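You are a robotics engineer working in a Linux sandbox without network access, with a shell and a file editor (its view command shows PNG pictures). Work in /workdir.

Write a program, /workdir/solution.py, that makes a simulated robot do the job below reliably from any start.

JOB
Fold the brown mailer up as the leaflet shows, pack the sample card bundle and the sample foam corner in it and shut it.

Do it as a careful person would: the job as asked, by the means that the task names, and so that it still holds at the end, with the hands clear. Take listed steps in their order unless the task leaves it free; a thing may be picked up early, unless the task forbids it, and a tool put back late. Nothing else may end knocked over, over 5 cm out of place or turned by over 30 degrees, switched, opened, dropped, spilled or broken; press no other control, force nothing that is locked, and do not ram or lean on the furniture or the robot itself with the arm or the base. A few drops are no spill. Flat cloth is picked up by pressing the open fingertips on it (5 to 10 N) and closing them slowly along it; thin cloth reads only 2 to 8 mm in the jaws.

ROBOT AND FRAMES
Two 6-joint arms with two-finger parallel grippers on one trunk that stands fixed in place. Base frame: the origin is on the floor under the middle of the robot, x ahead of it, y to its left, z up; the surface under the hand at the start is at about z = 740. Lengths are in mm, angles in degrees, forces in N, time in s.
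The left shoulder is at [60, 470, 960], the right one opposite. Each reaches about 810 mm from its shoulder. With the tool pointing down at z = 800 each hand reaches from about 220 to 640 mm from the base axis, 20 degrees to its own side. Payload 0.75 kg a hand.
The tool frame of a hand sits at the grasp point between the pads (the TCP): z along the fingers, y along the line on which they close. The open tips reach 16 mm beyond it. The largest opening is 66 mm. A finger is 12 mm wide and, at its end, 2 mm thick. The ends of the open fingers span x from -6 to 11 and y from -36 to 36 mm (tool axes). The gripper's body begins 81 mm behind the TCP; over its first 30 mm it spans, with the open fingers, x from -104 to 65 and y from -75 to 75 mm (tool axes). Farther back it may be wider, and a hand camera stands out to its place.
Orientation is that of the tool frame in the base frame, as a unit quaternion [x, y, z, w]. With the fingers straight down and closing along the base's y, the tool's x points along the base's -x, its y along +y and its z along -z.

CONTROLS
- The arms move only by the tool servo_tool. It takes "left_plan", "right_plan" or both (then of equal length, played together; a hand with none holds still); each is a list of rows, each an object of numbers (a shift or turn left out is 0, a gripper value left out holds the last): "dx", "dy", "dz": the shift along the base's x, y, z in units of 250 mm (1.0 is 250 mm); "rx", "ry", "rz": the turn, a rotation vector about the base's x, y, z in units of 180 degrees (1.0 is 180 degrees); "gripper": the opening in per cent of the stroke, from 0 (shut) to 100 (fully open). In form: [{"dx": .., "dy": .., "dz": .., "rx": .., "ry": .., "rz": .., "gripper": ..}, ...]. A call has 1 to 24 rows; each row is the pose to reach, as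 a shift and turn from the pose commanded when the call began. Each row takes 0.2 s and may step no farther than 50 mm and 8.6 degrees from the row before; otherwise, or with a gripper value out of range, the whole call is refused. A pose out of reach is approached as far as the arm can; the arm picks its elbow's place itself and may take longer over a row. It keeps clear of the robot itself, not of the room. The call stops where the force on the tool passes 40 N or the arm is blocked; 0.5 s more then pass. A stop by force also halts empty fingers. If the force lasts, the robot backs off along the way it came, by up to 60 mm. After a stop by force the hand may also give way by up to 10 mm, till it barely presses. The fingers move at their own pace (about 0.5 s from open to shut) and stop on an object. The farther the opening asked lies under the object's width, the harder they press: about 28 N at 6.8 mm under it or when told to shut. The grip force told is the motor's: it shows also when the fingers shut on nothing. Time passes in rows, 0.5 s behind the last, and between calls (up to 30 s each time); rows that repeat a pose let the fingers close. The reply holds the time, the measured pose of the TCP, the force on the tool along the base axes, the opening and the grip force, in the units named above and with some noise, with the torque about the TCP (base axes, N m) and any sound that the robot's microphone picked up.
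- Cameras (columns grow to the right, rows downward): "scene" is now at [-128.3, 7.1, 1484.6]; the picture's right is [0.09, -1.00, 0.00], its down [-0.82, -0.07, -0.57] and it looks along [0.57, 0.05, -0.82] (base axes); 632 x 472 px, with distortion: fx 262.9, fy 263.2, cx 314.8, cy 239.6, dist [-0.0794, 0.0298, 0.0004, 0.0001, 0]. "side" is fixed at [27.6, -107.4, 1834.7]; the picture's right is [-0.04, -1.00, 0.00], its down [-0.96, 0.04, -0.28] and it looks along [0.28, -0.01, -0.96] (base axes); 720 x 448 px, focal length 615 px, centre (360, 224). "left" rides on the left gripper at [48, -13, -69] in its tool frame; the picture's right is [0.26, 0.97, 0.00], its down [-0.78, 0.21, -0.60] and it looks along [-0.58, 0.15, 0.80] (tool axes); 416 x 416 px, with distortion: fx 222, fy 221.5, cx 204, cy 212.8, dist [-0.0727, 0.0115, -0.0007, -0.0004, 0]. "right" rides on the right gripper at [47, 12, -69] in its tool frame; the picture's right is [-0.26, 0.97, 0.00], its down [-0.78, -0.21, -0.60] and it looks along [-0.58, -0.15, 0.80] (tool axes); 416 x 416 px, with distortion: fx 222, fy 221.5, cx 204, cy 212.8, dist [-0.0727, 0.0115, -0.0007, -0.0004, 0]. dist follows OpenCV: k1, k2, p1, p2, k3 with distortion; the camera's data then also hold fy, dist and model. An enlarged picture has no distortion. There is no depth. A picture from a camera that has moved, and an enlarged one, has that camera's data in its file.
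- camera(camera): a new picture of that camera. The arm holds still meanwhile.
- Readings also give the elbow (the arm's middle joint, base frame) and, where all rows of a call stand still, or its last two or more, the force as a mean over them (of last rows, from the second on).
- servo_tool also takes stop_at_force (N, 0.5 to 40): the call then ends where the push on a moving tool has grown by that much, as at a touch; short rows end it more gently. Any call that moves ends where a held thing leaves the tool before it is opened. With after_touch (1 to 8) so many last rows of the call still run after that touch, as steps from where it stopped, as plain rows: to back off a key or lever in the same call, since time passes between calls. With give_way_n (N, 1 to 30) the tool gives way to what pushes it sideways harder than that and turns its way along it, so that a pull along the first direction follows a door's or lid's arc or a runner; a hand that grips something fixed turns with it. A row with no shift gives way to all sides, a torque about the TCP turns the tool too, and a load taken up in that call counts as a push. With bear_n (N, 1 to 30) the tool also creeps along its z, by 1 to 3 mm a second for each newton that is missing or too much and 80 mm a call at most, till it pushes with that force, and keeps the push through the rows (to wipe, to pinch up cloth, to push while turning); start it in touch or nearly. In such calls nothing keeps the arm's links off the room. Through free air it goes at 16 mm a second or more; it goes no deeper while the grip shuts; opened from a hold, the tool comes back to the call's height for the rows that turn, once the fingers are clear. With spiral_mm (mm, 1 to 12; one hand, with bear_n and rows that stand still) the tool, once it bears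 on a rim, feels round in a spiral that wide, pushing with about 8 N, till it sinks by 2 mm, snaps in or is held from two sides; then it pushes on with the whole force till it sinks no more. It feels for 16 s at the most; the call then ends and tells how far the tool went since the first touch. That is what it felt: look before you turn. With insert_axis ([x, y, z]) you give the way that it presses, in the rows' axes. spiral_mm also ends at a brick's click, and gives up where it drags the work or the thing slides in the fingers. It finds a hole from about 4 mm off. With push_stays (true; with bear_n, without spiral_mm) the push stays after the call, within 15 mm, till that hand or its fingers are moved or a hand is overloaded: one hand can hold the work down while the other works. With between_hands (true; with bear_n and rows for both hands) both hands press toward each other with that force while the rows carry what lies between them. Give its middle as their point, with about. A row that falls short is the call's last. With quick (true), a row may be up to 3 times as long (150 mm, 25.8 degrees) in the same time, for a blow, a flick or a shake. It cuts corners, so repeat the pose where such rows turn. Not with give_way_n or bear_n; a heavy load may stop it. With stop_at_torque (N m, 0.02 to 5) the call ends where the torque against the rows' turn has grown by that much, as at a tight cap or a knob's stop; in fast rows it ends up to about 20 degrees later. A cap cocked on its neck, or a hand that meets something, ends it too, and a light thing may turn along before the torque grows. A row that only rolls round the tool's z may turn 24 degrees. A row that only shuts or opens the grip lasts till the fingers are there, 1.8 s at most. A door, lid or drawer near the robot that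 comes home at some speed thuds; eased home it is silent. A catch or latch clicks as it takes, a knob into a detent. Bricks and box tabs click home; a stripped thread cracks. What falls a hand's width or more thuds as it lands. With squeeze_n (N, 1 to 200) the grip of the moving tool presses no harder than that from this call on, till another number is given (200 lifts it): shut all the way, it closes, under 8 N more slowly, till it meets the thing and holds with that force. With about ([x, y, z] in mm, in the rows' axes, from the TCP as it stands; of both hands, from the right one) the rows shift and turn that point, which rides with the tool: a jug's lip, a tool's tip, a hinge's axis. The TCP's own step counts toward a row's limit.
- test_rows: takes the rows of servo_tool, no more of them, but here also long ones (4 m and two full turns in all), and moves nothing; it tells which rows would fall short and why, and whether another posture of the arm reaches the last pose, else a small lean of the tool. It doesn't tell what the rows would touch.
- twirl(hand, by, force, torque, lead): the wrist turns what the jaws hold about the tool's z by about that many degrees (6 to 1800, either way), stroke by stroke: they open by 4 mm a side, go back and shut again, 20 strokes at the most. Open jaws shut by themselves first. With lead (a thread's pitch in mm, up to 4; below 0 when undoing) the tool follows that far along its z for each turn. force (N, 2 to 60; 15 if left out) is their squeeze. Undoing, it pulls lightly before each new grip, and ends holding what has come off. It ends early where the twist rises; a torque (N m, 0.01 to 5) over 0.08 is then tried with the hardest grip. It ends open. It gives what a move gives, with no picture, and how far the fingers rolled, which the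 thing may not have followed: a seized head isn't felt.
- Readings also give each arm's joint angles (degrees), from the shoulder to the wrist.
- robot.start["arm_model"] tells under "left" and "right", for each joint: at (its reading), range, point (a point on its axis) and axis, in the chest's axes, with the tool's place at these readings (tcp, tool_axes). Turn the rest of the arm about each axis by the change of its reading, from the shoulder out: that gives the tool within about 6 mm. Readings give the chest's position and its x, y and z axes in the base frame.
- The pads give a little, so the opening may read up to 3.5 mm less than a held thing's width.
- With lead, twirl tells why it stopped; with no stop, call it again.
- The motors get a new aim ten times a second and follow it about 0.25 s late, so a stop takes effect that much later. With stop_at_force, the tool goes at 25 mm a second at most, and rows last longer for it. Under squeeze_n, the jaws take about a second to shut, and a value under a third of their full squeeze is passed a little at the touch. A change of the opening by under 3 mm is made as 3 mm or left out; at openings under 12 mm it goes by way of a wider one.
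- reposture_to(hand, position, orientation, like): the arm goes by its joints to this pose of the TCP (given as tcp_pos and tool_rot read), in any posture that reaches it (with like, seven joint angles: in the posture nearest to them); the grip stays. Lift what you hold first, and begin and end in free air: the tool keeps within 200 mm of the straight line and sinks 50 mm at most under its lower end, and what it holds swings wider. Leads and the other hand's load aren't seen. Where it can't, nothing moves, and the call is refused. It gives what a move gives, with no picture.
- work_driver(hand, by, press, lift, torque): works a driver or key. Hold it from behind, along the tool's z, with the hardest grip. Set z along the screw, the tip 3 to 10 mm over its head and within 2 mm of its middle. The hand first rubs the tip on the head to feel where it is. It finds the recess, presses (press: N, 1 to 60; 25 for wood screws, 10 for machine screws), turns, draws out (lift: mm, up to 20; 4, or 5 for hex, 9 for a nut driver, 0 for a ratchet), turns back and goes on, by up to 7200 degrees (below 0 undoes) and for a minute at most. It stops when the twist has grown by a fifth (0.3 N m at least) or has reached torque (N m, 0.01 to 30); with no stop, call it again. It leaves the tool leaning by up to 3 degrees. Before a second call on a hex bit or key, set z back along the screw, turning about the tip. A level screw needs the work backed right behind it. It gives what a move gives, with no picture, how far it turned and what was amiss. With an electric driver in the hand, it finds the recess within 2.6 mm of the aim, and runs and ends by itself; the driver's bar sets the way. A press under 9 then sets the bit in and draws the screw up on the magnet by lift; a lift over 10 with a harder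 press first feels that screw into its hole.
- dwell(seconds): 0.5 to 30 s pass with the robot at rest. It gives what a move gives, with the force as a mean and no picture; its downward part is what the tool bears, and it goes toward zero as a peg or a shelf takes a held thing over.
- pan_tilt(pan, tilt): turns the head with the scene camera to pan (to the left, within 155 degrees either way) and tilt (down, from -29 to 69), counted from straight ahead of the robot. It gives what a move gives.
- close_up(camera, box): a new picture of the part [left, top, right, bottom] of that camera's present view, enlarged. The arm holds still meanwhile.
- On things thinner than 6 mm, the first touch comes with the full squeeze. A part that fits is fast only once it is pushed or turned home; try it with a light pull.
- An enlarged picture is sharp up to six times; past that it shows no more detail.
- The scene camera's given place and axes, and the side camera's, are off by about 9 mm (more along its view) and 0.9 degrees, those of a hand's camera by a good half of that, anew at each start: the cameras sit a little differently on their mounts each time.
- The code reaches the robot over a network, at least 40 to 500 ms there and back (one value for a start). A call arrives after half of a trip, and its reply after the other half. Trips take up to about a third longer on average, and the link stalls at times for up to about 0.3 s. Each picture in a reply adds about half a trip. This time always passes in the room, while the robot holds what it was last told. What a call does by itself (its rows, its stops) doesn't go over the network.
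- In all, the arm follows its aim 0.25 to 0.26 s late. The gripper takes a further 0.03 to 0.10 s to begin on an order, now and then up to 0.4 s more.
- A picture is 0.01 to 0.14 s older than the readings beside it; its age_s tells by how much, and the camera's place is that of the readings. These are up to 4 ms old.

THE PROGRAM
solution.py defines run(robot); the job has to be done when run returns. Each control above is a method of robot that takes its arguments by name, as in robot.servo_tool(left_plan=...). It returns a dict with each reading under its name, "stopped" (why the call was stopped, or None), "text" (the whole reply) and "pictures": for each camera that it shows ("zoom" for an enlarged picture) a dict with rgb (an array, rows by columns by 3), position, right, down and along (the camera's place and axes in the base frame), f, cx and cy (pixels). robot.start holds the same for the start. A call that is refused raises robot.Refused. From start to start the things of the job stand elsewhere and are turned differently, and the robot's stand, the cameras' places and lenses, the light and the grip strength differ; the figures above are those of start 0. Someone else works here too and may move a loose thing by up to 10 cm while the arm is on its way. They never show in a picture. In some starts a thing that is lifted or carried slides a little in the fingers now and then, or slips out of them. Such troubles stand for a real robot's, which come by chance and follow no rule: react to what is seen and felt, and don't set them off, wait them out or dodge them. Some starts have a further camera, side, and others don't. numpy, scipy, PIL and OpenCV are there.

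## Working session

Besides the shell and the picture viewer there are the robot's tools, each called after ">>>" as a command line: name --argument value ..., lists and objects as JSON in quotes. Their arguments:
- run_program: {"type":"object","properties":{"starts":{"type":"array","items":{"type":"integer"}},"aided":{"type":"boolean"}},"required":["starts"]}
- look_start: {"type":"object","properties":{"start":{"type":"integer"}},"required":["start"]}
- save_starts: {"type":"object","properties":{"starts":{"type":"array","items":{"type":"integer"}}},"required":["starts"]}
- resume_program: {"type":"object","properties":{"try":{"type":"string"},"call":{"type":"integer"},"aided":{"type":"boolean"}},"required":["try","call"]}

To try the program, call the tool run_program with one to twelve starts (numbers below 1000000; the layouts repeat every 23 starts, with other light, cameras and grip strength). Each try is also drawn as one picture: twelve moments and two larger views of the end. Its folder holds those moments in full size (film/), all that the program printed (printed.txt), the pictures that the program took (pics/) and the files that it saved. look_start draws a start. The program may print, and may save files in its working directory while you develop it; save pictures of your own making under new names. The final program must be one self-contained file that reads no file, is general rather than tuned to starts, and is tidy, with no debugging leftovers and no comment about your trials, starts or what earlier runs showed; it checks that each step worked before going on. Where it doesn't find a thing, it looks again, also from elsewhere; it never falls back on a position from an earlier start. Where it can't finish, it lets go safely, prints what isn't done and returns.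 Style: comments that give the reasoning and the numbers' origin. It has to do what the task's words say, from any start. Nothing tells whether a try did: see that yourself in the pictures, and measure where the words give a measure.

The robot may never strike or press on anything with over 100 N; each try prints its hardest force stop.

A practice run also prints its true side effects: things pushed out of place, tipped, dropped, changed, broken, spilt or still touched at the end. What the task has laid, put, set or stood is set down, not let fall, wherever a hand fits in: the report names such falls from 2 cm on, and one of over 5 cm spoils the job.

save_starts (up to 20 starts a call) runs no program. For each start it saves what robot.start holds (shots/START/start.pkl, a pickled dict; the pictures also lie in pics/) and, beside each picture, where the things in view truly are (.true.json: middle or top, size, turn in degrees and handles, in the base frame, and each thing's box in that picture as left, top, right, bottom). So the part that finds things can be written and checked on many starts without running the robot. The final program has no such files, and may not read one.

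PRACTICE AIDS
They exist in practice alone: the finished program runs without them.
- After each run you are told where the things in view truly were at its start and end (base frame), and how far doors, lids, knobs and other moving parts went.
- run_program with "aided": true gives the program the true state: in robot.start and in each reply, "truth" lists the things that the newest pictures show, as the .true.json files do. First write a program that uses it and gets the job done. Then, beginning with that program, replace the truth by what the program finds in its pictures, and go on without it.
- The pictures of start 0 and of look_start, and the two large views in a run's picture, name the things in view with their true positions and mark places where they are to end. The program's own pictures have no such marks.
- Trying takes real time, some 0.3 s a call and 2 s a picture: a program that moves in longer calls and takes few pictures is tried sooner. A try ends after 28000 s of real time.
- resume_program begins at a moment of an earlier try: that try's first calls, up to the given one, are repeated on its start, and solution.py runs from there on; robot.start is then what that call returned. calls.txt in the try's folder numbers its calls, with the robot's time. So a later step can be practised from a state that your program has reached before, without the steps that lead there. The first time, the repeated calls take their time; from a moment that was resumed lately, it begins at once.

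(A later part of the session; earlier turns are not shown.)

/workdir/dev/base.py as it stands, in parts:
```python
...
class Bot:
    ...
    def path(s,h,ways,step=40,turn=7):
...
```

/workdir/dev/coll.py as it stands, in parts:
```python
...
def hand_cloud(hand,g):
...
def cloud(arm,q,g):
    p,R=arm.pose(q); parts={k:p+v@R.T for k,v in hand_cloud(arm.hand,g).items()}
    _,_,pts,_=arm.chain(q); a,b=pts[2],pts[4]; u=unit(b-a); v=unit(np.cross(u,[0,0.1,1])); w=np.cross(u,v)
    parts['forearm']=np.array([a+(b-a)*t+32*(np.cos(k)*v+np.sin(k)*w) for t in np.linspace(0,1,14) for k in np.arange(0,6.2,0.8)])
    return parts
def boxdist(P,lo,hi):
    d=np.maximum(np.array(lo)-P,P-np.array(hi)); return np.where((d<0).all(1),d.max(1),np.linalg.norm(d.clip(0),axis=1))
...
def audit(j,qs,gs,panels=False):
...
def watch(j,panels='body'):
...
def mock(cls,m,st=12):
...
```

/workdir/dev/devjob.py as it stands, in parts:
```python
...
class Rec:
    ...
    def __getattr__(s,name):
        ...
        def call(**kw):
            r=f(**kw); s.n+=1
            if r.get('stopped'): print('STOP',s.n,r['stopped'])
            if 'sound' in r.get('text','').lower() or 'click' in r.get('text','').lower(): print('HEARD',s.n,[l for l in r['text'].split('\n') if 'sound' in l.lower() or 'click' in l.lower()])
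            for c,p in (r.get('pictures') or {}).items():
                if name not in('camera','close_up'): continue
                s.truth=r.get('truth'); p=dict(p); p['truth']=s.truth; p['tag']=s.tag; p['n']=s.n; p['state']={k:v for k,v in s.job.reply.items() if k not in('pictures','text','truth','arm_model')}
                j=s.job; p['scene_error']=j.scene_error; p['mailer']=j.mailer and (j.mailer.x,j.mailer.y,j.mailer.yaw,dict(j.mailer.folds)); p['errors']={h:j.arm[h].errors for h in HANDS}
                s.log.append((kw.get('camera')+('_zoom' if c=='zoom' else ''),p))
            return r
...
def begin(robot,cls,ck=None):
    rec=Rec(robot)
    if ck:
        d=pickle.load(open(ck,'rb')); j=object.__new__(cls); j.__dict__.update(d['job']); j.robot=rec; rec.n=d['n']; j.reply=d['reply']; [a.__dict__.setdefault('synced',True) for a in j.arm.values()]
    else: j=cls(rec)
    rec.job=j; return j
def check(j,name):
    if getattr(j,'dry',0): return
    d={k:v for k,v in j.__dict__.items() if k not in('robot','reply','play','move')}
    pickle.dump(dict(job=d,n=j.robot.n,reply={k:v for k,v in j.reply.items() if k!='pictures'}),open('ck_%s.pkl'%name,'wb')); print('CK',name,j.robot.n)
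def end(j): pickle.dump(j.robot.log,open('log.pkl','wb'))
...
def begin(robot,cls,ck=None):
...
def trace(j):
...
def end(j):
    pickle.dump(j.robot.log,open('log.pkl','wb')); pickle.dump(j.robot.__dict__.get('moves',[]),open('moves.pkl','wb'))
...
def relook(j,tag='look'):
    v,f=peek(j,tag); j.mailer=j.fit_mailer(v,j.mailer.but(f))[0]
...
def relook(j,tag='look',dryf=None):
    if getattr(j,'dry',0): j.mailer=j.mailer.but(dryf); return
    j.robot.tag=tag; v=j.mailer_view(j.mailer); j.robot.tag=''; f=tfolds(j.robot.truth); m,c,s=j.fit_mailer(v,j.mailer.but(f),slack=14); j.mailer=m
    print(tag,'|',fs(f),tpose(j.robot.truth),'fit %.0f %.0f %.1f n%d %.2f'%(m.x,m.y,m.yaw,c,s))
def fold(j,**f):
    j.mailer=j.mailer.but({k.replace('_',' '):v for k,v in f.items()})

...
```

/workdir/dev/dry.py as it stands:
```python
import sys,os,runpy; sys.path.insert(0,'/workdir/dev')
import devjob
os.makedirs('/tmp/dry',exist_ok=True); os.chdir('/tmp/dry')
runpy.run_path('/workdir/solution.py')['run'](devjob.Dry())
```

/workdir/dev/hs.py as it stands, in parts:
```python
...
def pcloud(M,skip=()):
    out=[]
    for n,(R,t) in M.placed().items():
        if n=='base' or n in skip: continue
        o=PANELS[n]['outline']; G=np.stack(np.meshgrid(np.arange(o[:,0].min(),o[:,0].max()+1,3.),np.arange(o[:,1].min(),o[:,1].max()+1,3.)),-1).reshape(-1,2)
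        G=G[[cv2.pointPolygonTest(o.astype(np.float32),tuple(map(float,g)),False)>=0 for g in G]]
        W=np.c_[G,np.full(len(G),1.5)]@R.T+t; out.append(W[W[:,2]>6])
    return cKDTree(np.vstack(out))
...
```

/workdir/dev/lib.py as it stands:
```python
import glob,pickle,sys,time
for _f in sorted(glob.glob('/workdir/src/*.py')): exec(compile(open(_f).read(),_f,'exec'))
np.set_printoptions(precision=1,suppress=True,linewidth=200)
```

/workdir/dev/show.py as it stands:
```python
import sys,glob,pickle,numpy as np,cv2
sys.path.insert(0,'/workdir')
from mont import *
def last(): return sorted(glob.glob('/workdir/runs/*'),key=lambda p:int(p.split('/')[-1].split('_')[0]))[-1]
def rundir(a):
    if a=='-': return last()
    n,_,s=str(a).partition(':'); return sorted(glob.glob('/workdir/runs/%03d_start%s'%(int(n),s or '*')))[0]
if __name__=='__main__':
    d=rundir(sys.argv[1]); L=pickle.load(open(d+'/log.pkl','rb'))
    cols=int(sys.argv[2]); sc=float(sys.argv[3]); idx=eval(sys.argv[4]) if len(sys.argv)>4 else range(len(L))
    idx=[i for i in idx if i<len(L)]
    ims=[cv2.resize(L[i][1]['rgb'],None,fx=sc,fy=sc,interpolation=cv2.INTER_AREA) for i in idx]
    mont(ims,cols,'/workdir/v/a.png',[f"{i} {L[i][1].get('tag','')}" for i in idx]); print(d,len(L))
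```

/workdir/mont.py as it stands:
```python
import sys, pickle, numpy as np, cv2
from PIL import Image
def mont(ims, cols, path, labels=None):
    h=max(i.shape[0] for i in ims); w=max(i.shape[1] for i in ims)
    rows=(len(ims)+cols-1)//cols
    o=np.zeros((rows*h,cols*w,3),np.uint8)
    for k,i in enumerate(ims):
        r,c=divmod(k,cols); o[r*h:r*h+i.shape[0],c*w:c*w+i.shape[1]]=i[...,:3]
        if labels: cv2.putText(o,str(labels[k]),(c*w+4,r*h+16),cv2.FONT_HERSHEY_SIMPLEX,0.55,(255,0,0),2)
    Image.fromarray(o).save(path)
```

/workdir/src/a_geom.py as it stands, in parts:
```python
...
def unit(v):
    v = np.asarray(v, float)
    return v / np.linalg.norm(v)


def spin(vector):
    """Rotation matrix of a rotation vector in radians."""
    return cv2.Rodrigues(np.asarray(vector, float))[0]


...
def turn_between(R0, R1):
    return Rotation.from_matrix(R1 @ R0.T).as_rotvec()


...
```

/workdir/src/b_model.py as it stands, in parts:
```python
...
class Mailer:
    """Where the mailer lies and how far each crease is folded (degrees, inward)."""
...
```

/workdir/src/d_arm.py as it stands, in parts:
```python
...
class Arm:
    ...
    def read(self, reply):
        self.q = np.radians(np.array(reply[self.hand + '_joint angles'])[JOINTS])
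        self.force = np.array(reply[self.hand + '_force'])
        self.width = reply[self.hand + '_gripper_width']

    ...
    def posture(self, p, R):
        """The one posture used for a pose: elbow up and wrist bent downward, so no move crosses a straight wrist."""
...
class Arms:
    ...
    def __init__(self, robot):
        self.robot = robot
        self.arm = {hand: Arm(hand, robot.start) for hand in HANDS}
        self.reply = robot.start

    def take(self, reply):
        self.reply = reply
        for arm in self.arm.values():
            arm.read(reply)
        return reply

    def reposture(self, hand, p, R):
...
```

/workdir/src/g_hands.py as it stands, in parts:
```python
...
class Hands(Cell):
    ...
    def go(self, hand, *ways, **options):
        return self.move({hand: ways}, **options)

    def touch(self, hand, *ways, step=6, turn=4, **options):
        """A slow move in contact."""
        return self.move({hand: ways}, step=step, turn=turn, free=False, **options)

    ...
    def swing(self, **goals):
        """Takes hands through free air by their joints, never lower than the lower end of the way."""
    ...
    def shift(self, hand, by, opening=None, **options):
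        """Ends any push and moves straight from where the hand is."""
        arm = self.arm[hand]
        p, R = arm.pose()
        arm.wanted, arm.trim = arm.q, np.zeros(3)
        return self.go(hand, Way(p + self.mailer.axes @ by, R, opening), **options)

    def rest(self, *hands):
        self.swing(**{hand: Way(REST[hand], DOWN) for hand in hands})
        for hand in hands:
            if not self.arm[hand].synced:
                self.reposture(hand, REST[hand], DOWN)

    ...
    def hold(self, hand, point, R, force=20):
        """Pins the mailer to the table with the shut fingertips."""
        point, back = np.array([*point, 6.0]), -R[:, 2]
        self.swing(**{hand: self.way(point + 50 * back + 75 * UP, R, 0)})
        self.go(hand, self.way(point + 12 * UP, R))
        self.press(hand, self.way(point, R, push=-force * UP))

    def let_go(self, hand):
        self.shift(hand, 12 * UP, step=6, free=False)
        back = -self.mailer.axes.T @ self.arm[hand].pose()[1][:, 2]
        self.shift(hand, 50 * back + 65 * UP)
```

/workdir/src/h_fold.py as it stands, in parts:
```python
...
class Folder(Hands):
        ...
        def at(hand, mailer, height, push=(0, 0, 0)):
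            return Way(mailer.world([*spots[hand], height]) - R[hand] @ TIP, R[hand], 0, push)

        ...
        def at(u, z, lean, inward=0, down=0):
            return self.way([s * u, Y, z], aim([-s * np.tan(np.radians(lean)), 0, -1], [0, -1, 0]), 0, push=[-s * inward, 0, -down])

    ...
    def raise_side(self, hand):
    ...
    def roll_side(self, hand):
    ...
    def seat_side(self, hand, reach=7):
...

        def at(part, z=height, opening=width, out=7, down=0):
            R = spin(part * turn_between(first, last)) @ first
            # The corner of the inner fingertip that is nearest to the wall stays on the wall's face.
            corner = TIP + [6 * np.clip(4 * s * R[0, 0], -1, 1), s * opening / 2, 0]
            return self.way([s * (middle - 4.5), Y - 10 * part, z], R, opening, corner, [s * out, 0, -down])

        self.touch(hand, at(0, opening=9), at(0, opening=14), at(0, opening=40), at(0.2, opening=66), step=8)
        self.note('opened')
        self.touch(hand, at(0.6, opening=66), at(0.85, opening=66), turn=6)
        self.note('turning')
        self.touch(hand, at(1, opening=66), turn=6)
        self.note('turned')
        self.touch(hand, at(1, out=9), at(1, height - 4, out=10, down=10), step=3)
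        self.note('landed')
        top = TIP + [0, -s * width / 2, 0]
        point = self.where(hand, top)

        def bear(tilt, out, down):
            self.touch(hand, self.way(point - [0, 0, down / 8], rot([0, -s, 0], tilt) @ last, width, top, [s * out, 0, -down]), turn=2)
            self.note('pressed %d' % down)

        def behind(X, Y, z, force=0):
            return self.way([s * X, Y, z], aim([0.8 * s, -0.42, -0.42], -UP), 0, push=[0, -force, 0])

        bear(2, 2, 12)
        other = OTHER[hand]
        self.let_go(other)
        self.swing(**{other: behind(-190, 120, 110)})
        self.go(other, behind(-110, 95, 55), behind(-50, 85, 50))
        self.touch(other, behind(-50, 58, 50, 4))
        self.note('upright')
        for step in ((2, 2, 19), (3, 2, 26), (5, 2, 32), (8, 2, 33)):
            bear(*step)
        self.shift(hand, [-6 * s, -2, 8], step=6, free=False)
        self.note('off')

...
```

```bash
cd /workdir; cat dev/hs.py; cat > dev/h3.py <<'E'
from coll import *
import itertools
F=dict(front=89,back=90,**{f'{h} {p}':90 for h in HANDS for p in ('outer','top','inner','front ear','back ear')})
m=Mailer(395,20,-85,F); j=mock(Folder,m)
# left poses of the seat
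s=-1; first=aim([0,0.47,-1],[0,-1,0]); reach=7
fingers = unit([s * 0.44, 0.5, -1]); span = np.array([s * reach, 38, 0.44 * reach + 0.5 * 38]); last = aim(fingers, s * np.cross(fingers, span))
Q=[]
for part,op in ((0,10),(0.2,66),(0.4,66),(0.6,66),(0.8,66),(1,66),(1,45)):
    R = spin(part * turn_between(first, last)) @ first; corner = TIP + [6 * np.clip(4 * s * R[0, 0], -1, 1), s * op / 2, 0]
    w=j.way([s*84,-4-10*part,44],R,op,corner); Q.append((j.arm['left'].posture(w.p,w.R),op))
print([q is None for q,_ in Q])
res=[]
for out,fr,cam,Y in itertools.product((0,0.2,0.4,0.6),(0.1,0.3,0.6,0.9,1.3),(1,-1),(-20,0,20)):
    R=aim([-out,fr,-1],[0,cam,0] ) 
    # keep closing direction in the X-Z plane
    z=unit([-out,fr,-1]); y=unit(np.cross(z,[0,cam,0])); w=j.way([90-out*10,Y,45],R,14)
    q=j.arm['right'].posture(w.p,w.R)
    if q is None: continue
    worst={}
    for k,(ql,op) in enumerate(Q):
        for n,v in audit(j,dict(left=ql,right=q),dict(left=op,right=14),'body' if k==0 else False).items():
            if n=='arms' or n[0]=='r':
                if v[0]-v[2]<worst.get(n,(1e9,))[0]: worst[n]=(v[0]-v[2],v[1])
    n=min(worst,key=lambda n:worst[n][0]); res.append((worst[n][0],out,fr,cam,Y,n,worst[n][1],worst['arms'][0]))
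for r in sorted(res,reverse=True)[:14]: print(['%.1f'%x if isinstance(x,float) else x for x in r])
E
cd dev; python3 h3.py
```

```text
from coll import *
import itertools
def sweep(M,fn,hand):
    j=mock(Folder,M); j.note=lambda *a:0; j.wait=lambda *a:0; j.reply=dict(j.reply); P=[]; play=j.play
    def w(c,**o):
        g=j.arm[hand].opening
        for i,(q,o_) in enumerate(c.get(hand,[])):
            g=g if o_ is None else o_
            if i%2==0: P.append(np.vstack(list(cloud(j.arm[hand],q,g).values())))
        return play(c,**o)
    j.play=w; fn(j); return cKDTree(np.vstack(P))
def pcloud(M,skip=()):
    out=[]
    for n,(R,t) in M.placed().items():
        if n=='base' or n in skip: continue
        o=PANELS[n]['outline']; G=np.stack(np.meshgrid(np.arange(o[:,0].min(),o[:,0].max()+1,3.),np.arange(o[:,1].min(),o[:,1].max()+1,3.)),-1).reshape(-1,2)
        G=G[[cv2.pointPolygonTest(o.astype(np.float32),tuple(map(float,g)),False)>=0 for g in G]]
        W=np.c_[G,np.full(len(G),1.5)]@R.T+t; out.append(W[W[:,2]>6])
    return cKDTree(np.vstack(out))
def search(hand,Ms,tree,points,leans,rolls=range(0,360,30),n=6,z=4,g=0,skip=()):
    M=Ms[0]; j=mock(Folder,M); T=[pcloud(m,skip) for m in Ms]; a=j.arm[hand]; res=[]
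    parts=hand_cloud(hand,g); H=np.vstack(list(parts.values())); body=np.vstack([v for k,v in parts.items() if k[0]!='f'])
    for p,l,r in itertools.product(points,leans,rolls):
        R=aim([-l[0],-l[1],-1],[np.cos(np.radians(r)),np.sin(np.radians(r)),0]); w=j.way([*p,z][:3],R,g); C=w.p+H@w.R.T
        dp=min(t.query(C,distance_upper_bound=40)[0].min() for t in T)-1.5; dt=(w.p+body@w.R.T)[:,2].min()-3
        if dp<-1 or dt<0: continue
        da=min(tree.query(C,distance_upper_bound=60)[0].min(),60) if tree else 60
        if da<2: continue
        q=a.posture(w.p,w.R)
        if q is None: continue
        lim=np.degrees(np.minimum(q-a.limits[:,0],a.limits[:,1]-q)).min(); q5=np.degrees(q[4]); dk=boxdist(C,[-400,-605,-100],[185,605,93]).min()
        res.append((min(min(dp,40),dt-3,da/1.7,q5-6,lim,dk-3,168.7-np.degrees(q[2])-12),p,l,r,'panel %.0f table %.0f arm %.0f q5 %.0f lim %.0f deck %.0f'%(min(dp,40),dt,da,q5,lim,dk)))
    res.sort(key=lambda x:-x[0])
    for x in res[:n]: print('%.0f'%x[0],*x[1:])
    if not res: print('none')
def grid(*a): return list(itertools.product(*a))
[False, False, False, False, False, False, False]
['3.4', '0.2', '1.3', -1, -20, 'arms', 'rail/rail', '3.4']
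['-0.8', '0.6', '1.3', -1, -20, 'r lim', 'j5', '0.7']
['-4.1', '0.4', '1.3', -1, -20, 'r lim', 'j5', '3.7']
['-5.9', 0, '1.3', -1, -20, 'arms', 'rail/rail', '-5.9']
['-5.9', '0.2', '0.9', 1, -20, 'arms', 'd405/f-', '-5.9']
['-6.8', '0.6', '1.3', 1, -20, 'r deck', np.str_('d405'), '4.4']
['-8.1', '0.2', '0.9', -1, -20, 'arms', 'd405/rail', '-8.1']
['-8.5', '0.4', '1.3', 1, -20, 'r deck', np.str_('d405'), '5.7']
['-9.1', '0.4', '0.9', 1, -20, 'arms', 'd405/rail', '-9.1']
['-9.2', '0.6', '0.9', -1, -20, 'arms', 'd405/rail', '-9.2']
['-9.3', '0.4', '1.3', 1, 0, 'arms', 'd405/rail', '-9.3']
['-9.5', '0.2', '1.3', 1, -20, 'r deck', np.str_('d405'), '3.7']
['-9.6', '0.6', '0.9', 1, -20, 'arms', 'd405/rail', '-9.6']
['-9.7', '0.2', '1.3', 1, 0, 'arms', 'd405/f-', '-9.7']
```

```bash
cd /workdir/dev; python3 - <<'E'
s=open('h3.py').read()
s=s.replace("(0,0.2,0.4,0.6),(0.1,0.3,0.6,0.9,1.3),(1,-1),(-20,0,20)","(0.4,0.6,0.8,1.1),(-0.2,0,0.2,0.4),(0,90,180,270),(-14,10)")
s=s.replace("[0,cam,0] )","[np.cos(np.radians(cam)),np.sin(np.radians(cam)),0])").replace("z=unit([-out,fr,-1]); y=unit(np.cross(z,[0,cam,0])); w=j.way([90-out*10,Y,45],R,14)","w=j.way([89,Y,67],R,0)").replace("right=14","right=0")
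open('h4.py','w').write(s)
E
python3 h4.py
```

```text
[False, False, False, False, False, False, False]
['19.4', '1.1', '0.2', 270, -14, 'r q5', '', '20.9']
['14.2', '1.1', 0, 270, -14, 'r d405:right wing', '', '20.3']
['13.7', '1.1', '0.4', 270, 10, 'r q5', '', '14.2']
['13.1', '1.1', '0.4', 270, -14, 'r q5', '', '20.1']
['12.9', '1.1', '0.4', 90, -14, 'r q5', '', '20.1']
['12.8', '1.1', '0.2', 90, -14, 'r cam:right wing', '', '20.7']
['12.6', '1.1', '0.2', 270, 10, 'r leaflet', np.str_('d405'), '17.6']
['11.7', '1.1', '0.2', 0, -14, 'r rail:right wing', '', '23.1']
['11.6', '1.1', '0.4', 0, 10, 'r lim', 'j5', '26.7']
['11.0', '0.8', '0.2', 0, -14, 'r rail:right wing', '', '18.5']
['9.9', '1.1', '0.4', 90, 10, 'r cam:right wing', '', '14.2']
['8.8', '0.6', '0.2', 0, -14, 'arms', 'd405/f+', '8.8']
['7.5', '1.1', '0.2', 180, 10, 'r rail:right wing', '', '9.9']
['7.1', '1.1', '0.2', 0, 10, 'r rail:right wing', '', '27.4']
```

```bash
cd /workdir; python3 - <<'E'
s=open('src/h_fold.py').read()
old=s[s.index("        self.let_go(other)\n"):s.index("        self.shift(hand, [-6 * s, -2, 8]")]
new='''        if self.mailer.folds[f'{other} inner'] < 80:
            self.let_go(other)
            self.swing(**{other: behind(-190, 120, 110)})
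            self.go(other, behind(-110, 95, 55), behind(-50, 85, 50))
            self.touch(other, behind(-50, 58, 50, 4))
            self.note('upright')
        for step in ((2, 2, 19), (3, 2, 26)):
            bear(*step)
'''
s=s.replace(old,new); open('src/h_fold.py','w').write(s)
s=open('src/g_hands.py').read()
s=s.replace("point, back = np.array([*point, 6.0]), -R[:, 2]","point, back = np.array([*point, 6.0][:3]), -R[:, 2]"); open('src/g_hands.py','w').write(s)
E
cat > solution.py <<'E'
import sys; sys.path.insert(0,'/workdir/dev')
from devjob import *
from coll import *
def run(robot):
    j=begin(robot,Folder,'/workdir/runs/069_start12/ck_rlatched.pkl')
    try:
        trace(j)
        if getattr(j,'dry',0): watch(j)
        j.hold('right',(35,0),aim([-0.2,0.3,-1],[0,1,0]),24)
        note=j.note; j.note=lambda t:0
        j.raise_side('left'); fold(j,left_outer=50); del j.note
        j.roll_side('left'); fold(j,left_outer=90,left_top=60,left_inner=120)
        j.let_go('right'); j.hold('right',(84,-14,67),aim([-1.1,0.25,-1],[0,-1,0]),16); j.note('held'); check(j,'lheld')
        j.seat_side('left')
        j.shift('left',[15,-25,90]); j.let_go('right'); j.rest(*HANDS)
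        fold(j,left_outer=90,left_top=90,left_inner=90,left_back_ear=90,back=90,front=90)
        relook(j); check(j,'latched')
    except Failed as e: print('FAILED',e)
    finally: end(j)
E
python3 dev/dry.py 2>&1 | tail -30
```

```text
   ! raise_side:108 touch:26 l cam:left wing=3;
   ! raise_side:111 go:22 l lim=7(j5);
   ! roll_side:124 touch:26 arms=13(rail/rail);
   ! roll_side:124 touch:26 arms=6(rail/rail);
   ! roll_side:124 touch:26 arms=4(rail/rail);
   ! roll_side:124 touch:26 arms=5(rail/rail);
   ! shift:51 go:22 arms=2(rail/rail);
   ! shift:51 go:22 arms=4(rail/rail);
   ! seat_side:142 touch:26 l d405:flap=-1;
   ! seat_side:144 touch:26 l d405:flap=-1; l d405:lid=-1; l rail:flap=5; l rail:lid=6;
   ! seat_side:146 touch:26 l rail:lid=5; l rail:flap=5;
   ! shift:51 go:22 arms=8(d405/rail);
   ! shift:51 go:22 arms=14(d405/rail);
   ! shift:51 go:22 arms=15(d405/rail);
```

```bash
cd /workdir; sed -i "s/j.hold('right',(35,0),aim(\[-0.2,0.3,-1\],\[0,1,0\]),24)/j.hold('right',(46,2),aim([-0.22,0.28,-1],[0,1,0]),24)/" solution.py; sed -i "s/j.let_go('right'); j.hold/j.shift('right',[4,0,14],step=6,free=False); j.shift('right',[25,-15,75]); j.hold/" solution.py; python3 dev/dry.py 2>&1 | tail -30
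```

```text
   ! raise_side:108 touch:26 l cam:left wing=3;
   ! raise_side:111 go:22 l lim=7(j5);
   ! roll_side:124 touch:26 arms=8(rail/rail);
   ! roll_side:124 touch:26 arms=5(rail/rail);
   ! roll_side:124 touch:26 arms=6(rail/rail);
   ! shift:51 go:22 arms=14(rail/rail);
   ! seat_side:142 touch:26 l d405:flap=-1;
   ! seat_side:144 touch:26 l d405:flap=-1; l d405:lid=-1; l rail:flap=5; l rail:lid=6;
   ! seat_side:146 touch:26 l rail:lid=5; l rail:flap=5;
   ! shift:51 go:22 arms=8(d405/rail);
   ! shift:51 go:22 arms=14(d405/rail);
   ! shift:51 go:22 arms=15(d405/rail);
```

>>> resume_program --try "069_start12" --call 353 --aided true

```text
start 12: the program ran to its end; ended at 802 s after 56 calls; force stops 0; side effects: none; picture: runs/070_start12/film.png
truly, at the start (base frame, mm): brown mailer middle [387.0, 130.0, 741.0], turned -88.0 degrees; sample card bundle middle [391.0, 453.0, 748.0], turned 55.0 degrees; brown mailer inside top [391.0, 130.0, 743.0], turned -88.0 degrees; sample foam corner middle [531.0, -172.0, 748.0], turned 33.0 degrees; brown mailer right wall top middle [391.0, -30.0, 741.0], turned to 0.0 degrees (shut 90.0, open 0.0); brown mailer right inner wall middle [392.0, -64.0, 741.0], turned to 0.0 degrees (shut 90.0, open 0.0); brown mailer right outer wall middle [391.0, 5.0, 741.0], turned to -0.0 degrees (shut 90.0, open 0.0); brown mailer right front ear middle [304.0, 13.0, 741.0], turned to -0.0 degrees (shut 90.0, open 0.0); brown mailer right back ear middle [477.0, 18.0, 741.0], turned to 0.0 degrees (shut 90.0, open 0.0); brown mailer front wall middle [300.0, 128.0, 741.0], turned to 0.0 degrees (shut 90.0, open 0.0); brown mailer back wall middle [475.0, 132.0, 741.0], turned to -0.0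 degrees (shut 90.0, open 0.0); brown mailer left wall top middle [383.0, 290.0, 741.0], turned to 0.0 degrees (shut 90.0, open 0.0); brown mailer left outer wall middle [384.0, 255.0, 741.0], turned to -0.0 degrees (shut 90.0, open 0.0); brown mailer left inner wall middle [382.0, 324.0, 741.0], turned to 0.0 degrees (shut 90.0, open 0.0); brown mailer left front ear middle [298.0, 243.0, 741.0], turned to -0.0 degrees (shut 90.0, open 0.0); brown mailer right lid wing middle [565.0, 30.0, 741.0], turned to 0.0 degrees (shut 90.0, open 0.0)
truly, at the end (base frame, mm): brown mailer middle [389.0, 27.0, 742.0], turned -85.0 degrees; sample card bundle middle [391.0, 453.0, 748.0], turned 55.0 degrees; brown mailer inside top [393.0, 28.0, 743.0], turned -85.0 degrees; sample foam corner middle [531.0, -172.0, 748.0], turned 33.0 degrees; brown mailer left wall top middle [377.0, 160.0, 794.0], turned to 35.5 degrees (shut 90.0, open 0.0); brown mailer left lid wing middle [439.0, 138.0, 860.0], turned to 1.3 degrees (shut 90.0, open 0.0); brown mailer left inner wall middle [379.0, 131.0, 809.0], turned to 71.2 degrees (shut 90.0, open 0.0); brown mailer left outer wall middle [378.0, 140.0, 766.0], turned to 51.2 degrees (shut 90.0, open 0.0); brown mailer left front ear middle [348.0, 114.0, 772.0], turned to 88.9 degrees (shut 90.0, open 0.0); brown mailer left back ear middle [412.0, 122.0, 772.0], turned to 85.6 degrees (shut 90.0, open 0.0); brown mailer right lid wing middle [460.0, -72.0, 860.0], turned to -1.4 degrees (shut 90.0, open 0.0); brown mailer right wall top middle [397.0, -62.0, 804.0], turned to 95.0 degrees (shut 90.0, open 0.0); brown mailer right front ear middle [364.0, -65.0, 772.0], turned to 89.5 degrees (shut 90.0, open 0.0); brown mailer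 right outer wall middle [397.0, -66.0, 773.0], turned to 89.6 degrees (shut 90.0, open 0.0); brown mailer right inner wall middle [396.0, -59.0, 773.0], turned to 85.4 degrees (shut 90.0, open 0.0); brown mailer tuck flap middle [454.0, 33.0, 942.0], turned to -0.0 degrees (shut 90.0, open 0.0)
truly, parts that move: brown mailer right wall top turns from 90 (shut) to 0 (open) degrees: 0 at the start, 0 to 95 on the way, 95 at the end; brown mailer right inner wall turns from 90 (shut) to 0 (open) degrees: 0 at the start, 0 to 126.5 on the way, 85.4 at the end; brown mailer right outer wall turns from 90 (shut) to 0 (open) degrees: -0 at the start, -0 to 90.5 on the way, 89.6 at the end; brown mailer right front ear turns from 90 (shut) to 0 (open) degrees: -0 at the start, -0 to 90 on the way, 89.5 at the end; brown mailer right back ear turns from 90 (shut) to 0 (open) degrees: 0 at the start, 0 to 0 on the way, 0 at the end; brown mailer front wall turns from 90 (shut) to 0 (open) degrees: 0 at the start, 0 to 88.9 on the way, 88.2 at the end; brown mailer back wall turns from 90 (shut) to 0 (open) degrees: -0 at the start, -0 to 91.3 on the way, 88.7 at the end; brown mailer left wall top turns from 90 (shut) to 0 (open) degrees: 0 at the start, 0 to 65.6 on the way, 35.5 at the end
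  roll 107 l[-141,-3,88] w66 F[-3,-1,3] r[46,3,5] w0 F[-1,1,30] | back=89 front=88 lbe=88 lfe=93 li=44 lo=70 lt=7 rfe=90 ri=85 ro=90 rt=94 [391,23,-76,0]
  roll 74 l[-108,-2,76] w66 F[-5,-2,3] r[46,3,5] w0 F[-2,2,29] | back=89 front=88 lbe=90 lfe=93 li=54 lo=90 lt=18 rfe=90 ri=85 ro=90 rt=94 [391,23,-76,0]
  roll 60 l[-81,-2,55] w44 F[-2,0,3] r[46,3,5] w0 F[-1,0,30] | back=89 front=88 lbe=90 lfe=93 li=67 lo=90 lt=50 rfe=90 ri=85 ro=90 rt=94 [391,23,-76,0]
  roll 66 l[-81,-3,46] w33 F[-1,0,2] r[46,3,5] w0 F[-2,1,30] | back=89 front=88 lbe=89 lfe=93 li=75 lo=89 lt=62 rfe=90 ri=85 ro=90 rt=94 [391,23,-76,0]
  roll 80 l[-88,-3,42] w16 F[-1,1,3] r[46,2,4] w0 F[0,0,31] | back=89 front=88 lbe=90 lfe=90 li=104 lo=90 lt=63 rfe=90 ri=85 ro=90 rt=94 [391,23,-76,0]
  roll 86 l[-91,-3,42] w8 F[2,3,3] r[46,2,4] w0 F[0,0,31] | back=89 front=88 lbe=90 lfe=90 li=114 lo=90 lt=66 rfe=90 ri=85 ro=90 rt=94 [391,23,-76,0]
  held l[-91,-6,42] w8 F[2,1,1] r[85,-13,66] w0 F[-1,4,20] | front=88 lbe=90 lfe=90 li=115 lo=90 lt=65 rfe=90 ri=85 ro=90 rt=95 [388,22,-76,0]
CK lheld 388
  opened l[-116,2,45] w66 F[6,-2,-3] r[85,-13,66] w0 F[1,0,22] | front=88 lbe=90 lfe=90 li=121 lo=90 lt=59 rfe=90 ri=85 ro=90 rt=95 [386,22,-76,1]
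  turning l[-93,16,53] w66 F[6,1,-1] r[84,-13,66] w0 F[-2,4,18] | back=89 lbe=90 lfe=90 li=120 lo=90 lt=60 rfe=90 ri=85 ro=90 rt=95 [384,23,-75,1]
  turned l[-91,25,59] w66 F[3,1,2] r[81,-15,65] w0 F[-1,2,21] | back=89 lbe=90 lfe=90 li=119 lo=90 lt=60 rfe=90 ri=85 ro=90 rt=95 [387,27,-78,3]
  landed l[-95,29,54] w50 F[7,5,21] r[72,-22,66] w0 F[-8,2,18] | back=89 lbe=90 lfe=90 li=120 lo=90 lt=60 rfe=90 ri=85 ro=90 rt=95 [386,31,-83,0]
  pressed 12 l[-94,35,54] w50 F[8,3,4] r[71,-22,66] w0 F[-8,2,20] | back=89 lbe=90 lfe=90 li=120 lo=90 lt=60 rfe=90 ri=85 ro=90 rt=95 [389,32,-85,0]
  pressed 19 l[-94,36,54] w50 F[9,3,23] r[71,-22,65] w0 F[-8,4,17] | back=89 lbe=90 lfe=90 li=120 lo=90 lt=60 rfe=90 ri=85 ro=90 rt=95 [389,32,-85,0]
  pressed 26 l[-94,36,55] w50 F[6,2,28] r[71,-22,65] w0 F[-7,3,17] | back=89 lbe=90 lfe=90 li=119 lo=90 lt=60 rfe=90 ri=85 ro=90 rt=95 [389,32,-85,0]
  off l[-91,37,64] w46 F[-2,0,-1] r[74,-23,66] w0 F[1,-4,24] | back=89 lbe=90 lfe=90 li=119 lo=90 lt=60 rfe=90 ri=85 ro=90 rt=95 [389,32,-85,3]
look | lbe=86 lfe=89 li=71 lo=51 lt=36 rfe=90 ri=85 ro=90 rt=95 [389.0, 27.0, -85.0, 0] fit 396 24 -83.4 n97 0.31
CK latched 409
```

```bash
cd /workdir; cat dev/crop.py; python3 dev/crop.py 070_start12 3 "[8,9,10,11,12,14]" "(-80,10,60)" 100 480
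```

```text
import sys,pickle,numpy as np,cv2
sys.path.insert(0,'/workdir/dev'); sys.path.insert(0,'/workdir')
from lib import *
from mont import *
from show import rundir
# crop.py run cols "[i,..]" X,Y,Z half_mm
d=rundir(sys.argv[1]); L=pickle.load(open(d+'/log.pkl','rb')); cols=int(sys.argv[2]); idx=[i for i in eval(sys.argv[3]) if -len(L)<=i<len(L)]; P=np.array(eval(sys.argv[4]),float); half=float(sys.argv[5]); S=int(sys.argv[6]) if len(sys.argv)>6 else 360
ims=[]
for i in idx:
    p=L[i][1]; v=View(p).moved(p['scene_error']) if L[i][0].startswith('scene') else View(p); M=Mailer(*p['mailer']); c=v.project(M.world(P)); k=p['f']/np.linalg.norm(v.position-M.world(P))*half
    A=np.array([[S/2/k,0,S/2-c[0]*S/2/k],[0,S/2/k,S/2-c[1]*S/2/k]]); ims.append(cv2.warpAffine(p['rgb'],A,(S,S),flags=cv2.INTER_CUBIC))
mont(ims,cols,'/workdir/v/a.png',[f"{i} {L[i][1].get('tag','')}" for i in idx]); print(len(L))Traceback (most recent call last):
  File "/workdir/dev/crop.py", line 7, in <module>
    d=rundir(sys.argv[1]); L=pickle.load(open(d+'/log.pkl','rb')); cols=int(sys.argv[2]); idx=[i for i in eval(sys.argv[3]) if -len(L)<=i<len(L)]; P=np.array(eval(sys.argv[4]),float); half=float(sys.argv[5]); S=int(sys.argv[6]) if len(sys.argv)>6 else 360
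  File "/workdir/dev/show.py", line 7, in rundir
    n,_,s=str(a).partition(':'); return sorted(glob.glob('/workdir/runs/%03d_start%s'%(int(n),s or '*')))[0]
                                                                                       ~~~^^^
ValueError: invalid literal for int() with base 10: '070_start12'
```

View /workdir/v/a.png

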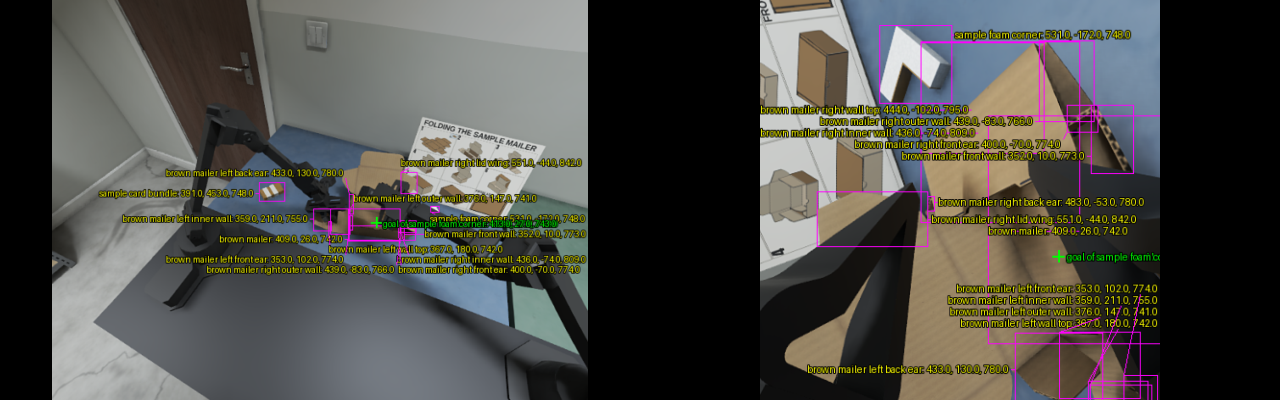

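```bash
cd /workdir; python3 dev/crop.py 70 3 "[8,9,10,11,12,14]" "(-80,10,60)" 110 480
```

```text
16
```

View /workdir/v/a.png

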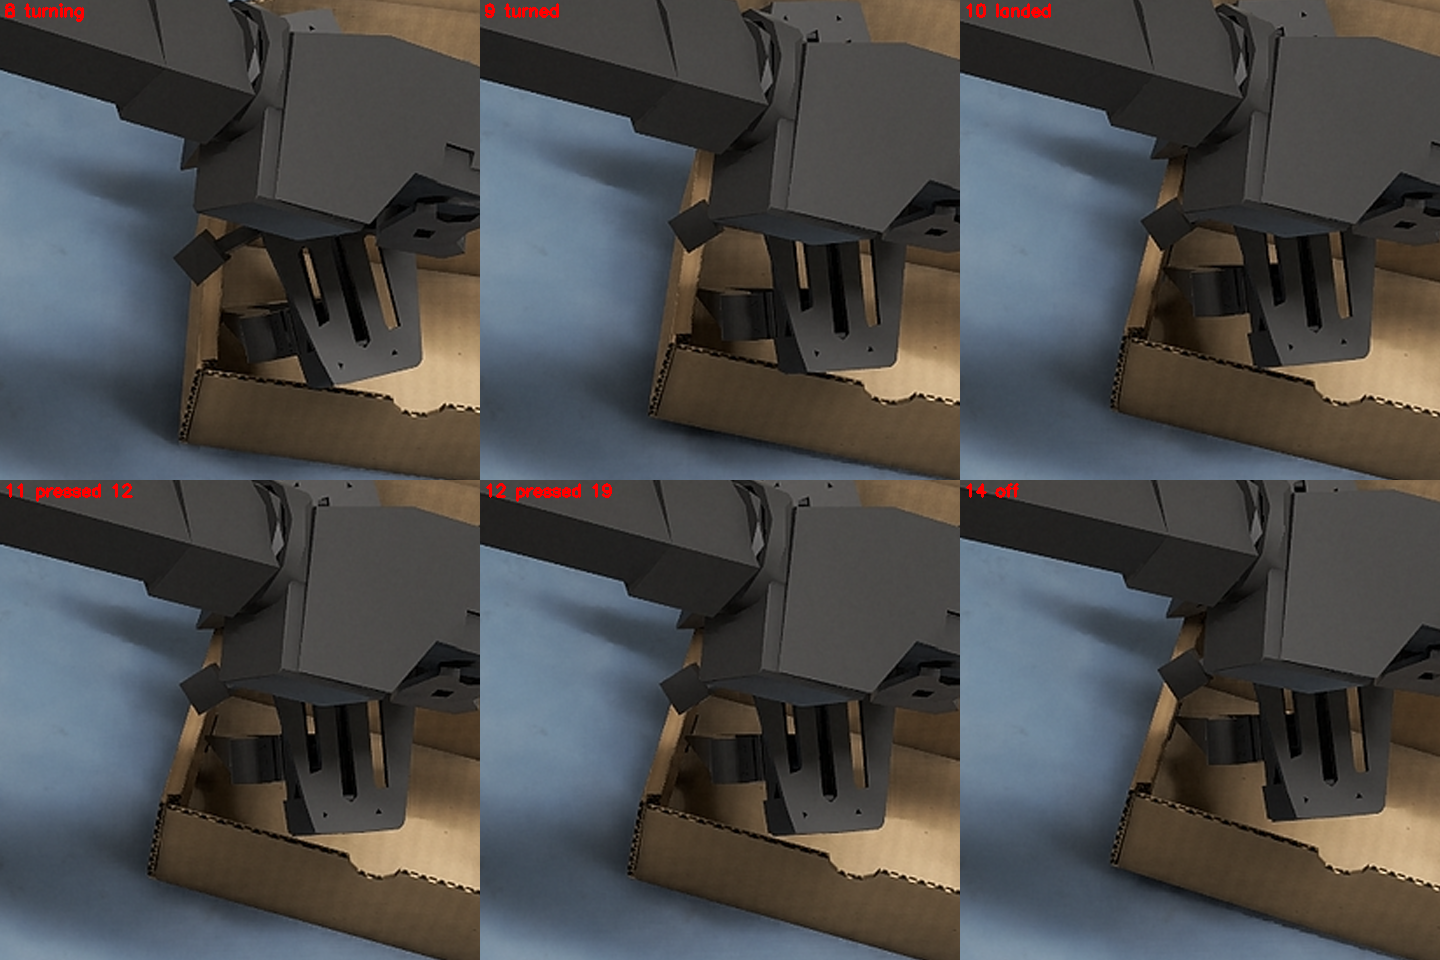

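```bash
cd /workdir/dev; cat > h5.py <<'E'
from hs import *
F=dict(front=89,back=90,**{f'{h} {p}':90 for h in HANDS for p in ('outer','top','inner','front ear','back ear')})
m=Mailer(395,10,-90,F)
for YA,lean,cam in ((-4,0.47,-1),(-22,0.47,-1),(-22,0.25,1),(8,0.25,1),(20,0.45,1)):
    j=mock(Folder,m); w=j.way([-90,YA,42],aim([0,lean,-1],[0,cam,0]),9); q=j.arm['left'].posture(w.p,w.R)
    if q is None: print('no',YA,lean,cam); continue
    tree=cKDTree(np.vstack(list(cloud(j.arm['left'],q,9).values())))
    print('A',YA,lean,cam,'lim',np.degrees(q).round())
    leans=[(np.tan(np.radians(l))*np.cos(np.radians(a)),-np.tan(np.radians(l))*np.sin(np.radians(a))) for l in (52,60,68) for a in (-10,5,20,35,50)]
    res=[]; a=j.arm['right']; parts=hand_cloud('right',0); H=np.vstack(list(parts.values())); body=np.vstack([v for k,v in parts.items() if k[0]!='f']); T=pcloud(m,('left top','left inner','left outer','left front ear','left back ear'))
    for Y,l,az,r in itertools.product((-38,-25,15,25,36),(52,60,68),(-10,5,20,35,50),(0,90,180,270)):
        z=np.array([-np.sin(np.radians(l))*np.cos(np.radians(az)),np.sin(np.radians(l))*np.sin(np.radians(az)),-np.cos(np.radians(l))]); R=rot(z,r)@aim(z,-UP)
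        w=j.way([-89,Y,70],R,0); C=w.p+H@w.R.T
        dp=T.query(C,distance_upper_bound=40)[0].min()-1.5; dt=(w.p+body@w.R.T)[:,2].min()-3; da=tree.query(C,distance_upper_bound=60)[0].min()
        if dp<0 or dt<0 or da<3: continue
        q=a.posture(w.p,w.R)
        if q is None: continue
        lim=np.degrees(np.minimum(q-a.limits[:,0],a.limits[:,1]-q)).min(); q5=np.degrees(q[4]); dk=boxdist(C,[-400,-605,-100],[185,605,93]).min()
        res.append((min(dp+4,dt-3,da,q5-6,lim,dk-3),Y,l,az,r,'panel %.0f table %.0f arm %.0f q5 %.0f lim %.0f deck %.0f'%(min(dp,40),dt,da,q5,lim,dk)))
    for x in sorted(res,reverse=True)[:6]: print('  %.0f'%x[0],*x[1:])
E
python3 h5.py
```

```text
A -4 0.47 -1 lim [ 57.  34.  97. -34.  39.  82.]
A -22 0.47 -1 lim [ 59.  32. 100. -35.  39.  85.]
  4 15 68 5 270 panel 0 table 32 arm 10 q5 37 lim 17 deck 106
A -22 0.25 1 lim [  55.   34.   95.  -16.   45. -114.]
  4 15 68 5 270 panel 0 table 32 arm 5 q5 37 lim 17 deck 106
  3 15 60 5 270 panel 0 table 49 arm 3 q5 31 lim 19 deck 110
A 8 0.25 1 lim [  52.   36.   89.  -15.   46. -118.]
  6 -38 68 35 0 panel 2 table 35 arm 6 q5 30 lim 9 deck 37
  6 -38 68 35 270 panel 2 table 32 arm 6 q5 31 lim 16 deck 10
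  4 -38 68 50 180 panel 1 table 10 arm 4 q5 37 lim 21 deck 9
  4 -38 68 50 0 panel 1 table 35 arm 4 q5 36 lim 22 deck 25
  3 -38 68 35 180 panel 2 table 10 arm 3 q5 31 lim 15 deck 36
A 20 0.45 1 lim [  54.   36.   94.  -31.   40. -103.]
  4 -38 68 35 0 panel 2 table 35 arm 4 q5 30 lim 9 deck 37
  3 -38 68 20 0 panel 2 table 35 arm 3 q5 30 lim 9 deck 57
  3 -38 60 50 90 panel 5 table 49 arm 3 q5 28 lim 24 deck 44
```

```bash
cd /workdir; python3 - <<'E'
s=open('src/d_arm.py').read()
s=s.replace("""        self.reply = robot.start

    def take(self, reply):
        self.reply = reply
""","""        self.reply = robot.start

    clicks = 0

    def take(self, reply):
        self.reply = reply
        self.clicks += str(reply.get('heard', '')).count('click')
""")
open('src/d_arm.py','w').write(s)
s=open('src/h_fold.py').read()
s=s.replace("opening=width, out=7, down=0","opening=width, out=3.5, down=0").replace("self.touch(hand, at(1, out=9), at(1, height - 4, out=10, down=10), step=3)","self.touch(hand, at(1, out=4.5), at(1, height - 4, out=5, down=10), step=3)")
open('src/h_fold.py','w').write(s)
s=open('dev/devjob.py').read()
s=s.replace("print('HEARD',s.n,[l for l in r['text'].split('\\n') if 'sound' in l.lower() or 'click' in l.lower()])","print('HEARD',s.n,r.get('heard','?'+r['text'][-80:]))")
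open('dev/devjob.py','w').write(s)
E
cat > solution.py <<'E'
import sys; sys.path.insert(0,'/workdir/dev')
from devjob import *
from coll import *
def run(robot):
    j=begin(robot,Folder,'/workdir/runs/070_start12/ck_lheld.pkl')
    try:
        trace(j)
        j.seat_side('left')
        j.shift('left',[15,-25,90]); j.let_go('right'); j.rest(*HANDS)
        fold(j,left_outer=90,left_top=90,left_inner=90,left_back_ear=90,back=90,front=90)
        relook(j); check(j,'latched')
    except Failed as e: print('FAILED',e)
    finally: end(j)
E
python3 dev/dry.py 2>&1 | tail -30
```

```text
(no output)
```

>>> resume_program --try "070_start12" --call 388 --aided true

```text
start 12: the program ran to its end; ended at 802 s after 21 calls; force stops 0; side effects: none; picture: runs/071_start12/film.png
truly, at the start (base frame, mm): brown mailer middle [387.0, 130.0, 741.0], turned -88.0 degrees; sample card bundle middle [391.0, 453.0, 748.0], turned 55.0 degrees; brown mailer inside top [391.0, 130.0, 743.0], turned -88.0 degrees; sample foam corner middle [531.0, -172.0, 748.0], turned 33.0 degrees; brown mailer right wall top middle [391.0, -30.0, 741.0], turned to 0.0 degrees (shut 90.0, open 0.0); brown mailer right inner wall middle [392.0, -64.0, 741.0], turned to 0.0 degrees (shut 90.0, open 0.0); brown mailer right outer wall middle [391.0, 5.0, 741.0], turned to -0.0 degrees (shut 90.0, open 0.0); brown mailer right front ear middle [304.0, 13.0, 741.0], turned to -0.0 degrees (shut 90.0, open 0.0); brown mailer right back ear middle [477.0, 18.0, 741.0], turned to 0.0 degrees (shut 90.0, open 0.0); brown mailer front wall middle [300.0, 128.0, 741.0], turned to 0.0 degrees (shut 90.0, open 0.0); brown mailer back wall middle [475.0, 132.0, 741.0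], turned to -0.0 degrees (shut 90.0, open 0.0); brown mailer left wall top middle [383.0, 290.0, 741.0], turned to 0.0 degrees (shut 90.0, open 0.0); brown mailer left outer wall middle [384.0, 255.0, 741.0], turned to -0.0 degrees (shut 90.0, open 0.0); brown mailer left inner wall middle [382.0, 324.0, 741.0], turned to 0.0 degrees (shut 90.0, open 0.0); brown mailer left front ear middle [298.0, 243.0, 741.0], turned to -0.0 degrees (shut 90.0, open 0.0); brown mailer right lid wing middle [565.0, 30.0, 741.0], turned to 0.0 degrees (shut 90.0, open 0.0)
truly, at the end (base frame, mm): brown mailer middle [384.0, 21.0, 742.0], turned -75.0 degrees; sample card bundle middle [391.0, 453.0, 748.0], turned 55.0 degrees; brown mailer inside top [388.0, 22.0, 743.0], turned -75.0 degrees; sample foam corner middle [531.0, -172.0, 748.0], turned 33.0 degrees; brown mailer left lid wing middle [414.0, 138.0, 860.0], turned to 1.3 degrees (shut 90.0, open 0.0); brown mailer left wall top middle [361.0, 108.0, 804.0], turned to 93.7 degrees (shut 90.0, open 0.0); brown mailer left outer wall middle [360.0, 111.0, 773.0], turned to 89.6 degrees (shut 90.0, open 0.0); brown mailer left back ear middle [391.0, 116.0, 772.0], turned to 89.5 degrees (shut 90.0, open 0.0); brown mailer left inner wall middle [362.0, 104.0, 773.0], turned to 85.6 degrees (shut 90.0, open 0.0); brown mailer left front ear middle [330.0, 100.0, 772.0], turned to 89.5 degrees (shut 90.0, open 0.0); brown mailer right wall top middle [407.0, -66.0, 804.0], turned to 95.0 degrees (shut 90.0, open 0.0); brown mailer right lid wing middle [469.0, -66.0, 860.0], turned to -1.4 degrees (shut 90.0, open 0.0); brown mailer right outer wall middle [408.0, -70.0, 773.0], turned to 89.6 degrees (shut 90.0, open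 0.0); brown mailer tuck flap middle [446.0, 37.0, 942.0], turned to -0.0 degrees (shut 90.0, open 0.0); brown mailer right inner wall middle [406.0, -63.0, 773.0], turned to 85.3 degrees (shut 90.0, open 0.0); brown mailer lid middle [442.0, 36.0, 859.0], turned to -2.1 degrees (shut 90.0, open 0.0)
truly, parts that move: brown mailer right wall top turns from 90 (shut) to 0 (open) degrees: 0 at the start, 0 to 95 on the way, 95 at the end; brown mailer right inner wall turns from 90 (shut) to 0 (open) degrees: 0 at the start, 0 to 85.4 on the way, 85.3 at the end; brown mailer right outer wall turns from 90 (shut) to 0 (open) degrees: -0 at the start, -0 to 89.9 on the way, 89.6 at the end; brown mailer right front ear turns from 90 (shut) to 0 (open) degrees: -0 at the start, -0 to 89.5 on the way, 89.5 at the end; brown mailer right back ear turns from 90 (shut) to 0 (open) degrees: 0 at the start, 0 to 0 on the way, 0 at the end; brown mailer front wall turns from 90 (shut) to 0 (open) degrees: 0 at the start, 0 to 89.3 on the way, 89.3 at the end; brown mailer back wall turns from 90 (shut) to 0 (open) degrees: -0 at the start, -0 to 90.2 on the way, 89.3 at the end; brown mailer left wall top turns from 90 (shut) to 0 (open) degrees: 0 at the start, 0 to 93.7 on the way, 93.7 at the end
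  opened l[-114,2,47] w66 F[3,0,-1] r[85,-13,66] w0 F[1,2,21] | front=88 lbe=90 lfe=90 li=122 lo=90 lt=54 rfe=90 ri=85 ro=90 rt=95 [388,22,-76,0]
  turning l[-92,15,54] w66 F[2,-1,-2] r[84,-13,66] w0 F[-2,3,20] | back=89 lbe=90 lfe=90 li=121 lo=90 lt=58 lid=-2 ri=85 ro=90 rt=95 [386,22,-76,0]
  turned l[-85,15,55] w66 F[3,0,1] r[84,-13,66] w0 F[-3,4,19] | back=89 lbe=90 lfe=90 li=120 lo=90 lt=60 lid=-2 ri=85 ro=90 rt=95 [385,22,-75,0]
  landed l[-84,17,57] w46 F[6,2,23] r[84,-13,66] w0 F[-2,4,18] | back=89 lbe=90 lfe=90 li=110 lo=90 lt=69 lid=-2 ri=85 ro=90 rt=95 [385,23,-75,0]
  pressed 12 l[-84,18,57] w45 F[0,-4,18] r[83,-14,66] w0 F[-1,4,20] | back=89 lbe=90 lfe=90 li=110 lo=90 lt=69 rfe=90 ri=85 ro=90 rt=95 [385,23,-75,0]
  pressed 19 l[-84,17,57] w46 F[3,-2,27] r[83,-13,66] w0 F[-3,4,18] | back=89 lbe=90 lfe=90 li=110 lo=90 lt=69 rfe=90 ri=85 ro=90 rt=95 [385,23,-75,0]
  pressed 26 l[-84,17,56] w46 F[0,-2,30] r[83,-13,65] w0 F[-3,5,19] | back=89 lbe=90 lfe=90 li=110 lo=90 lt=69 rfe=90 ri=85 ro=90 rt=95 [385,23,-75,0]
HEARD 403 click, click
  off l[-78,14,64] w44 F[0,1,-1] r[84,-14,65] w0 F[1,2,22] | back=89 lbe=90 lfe=90 li=86 lo=90 lt=94 lid=-2 ri=85 ro=90 rt=95 [385,23,-75,0]
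look | lbe=90 lfe=90 li=86 lo=90 lt=94 lid=-2 ri=85 ro=90 rt=95 [384.0, 21.0, -75.0, 0] fit 392 19 -75.1 n95 0.30
CK latched 409
```

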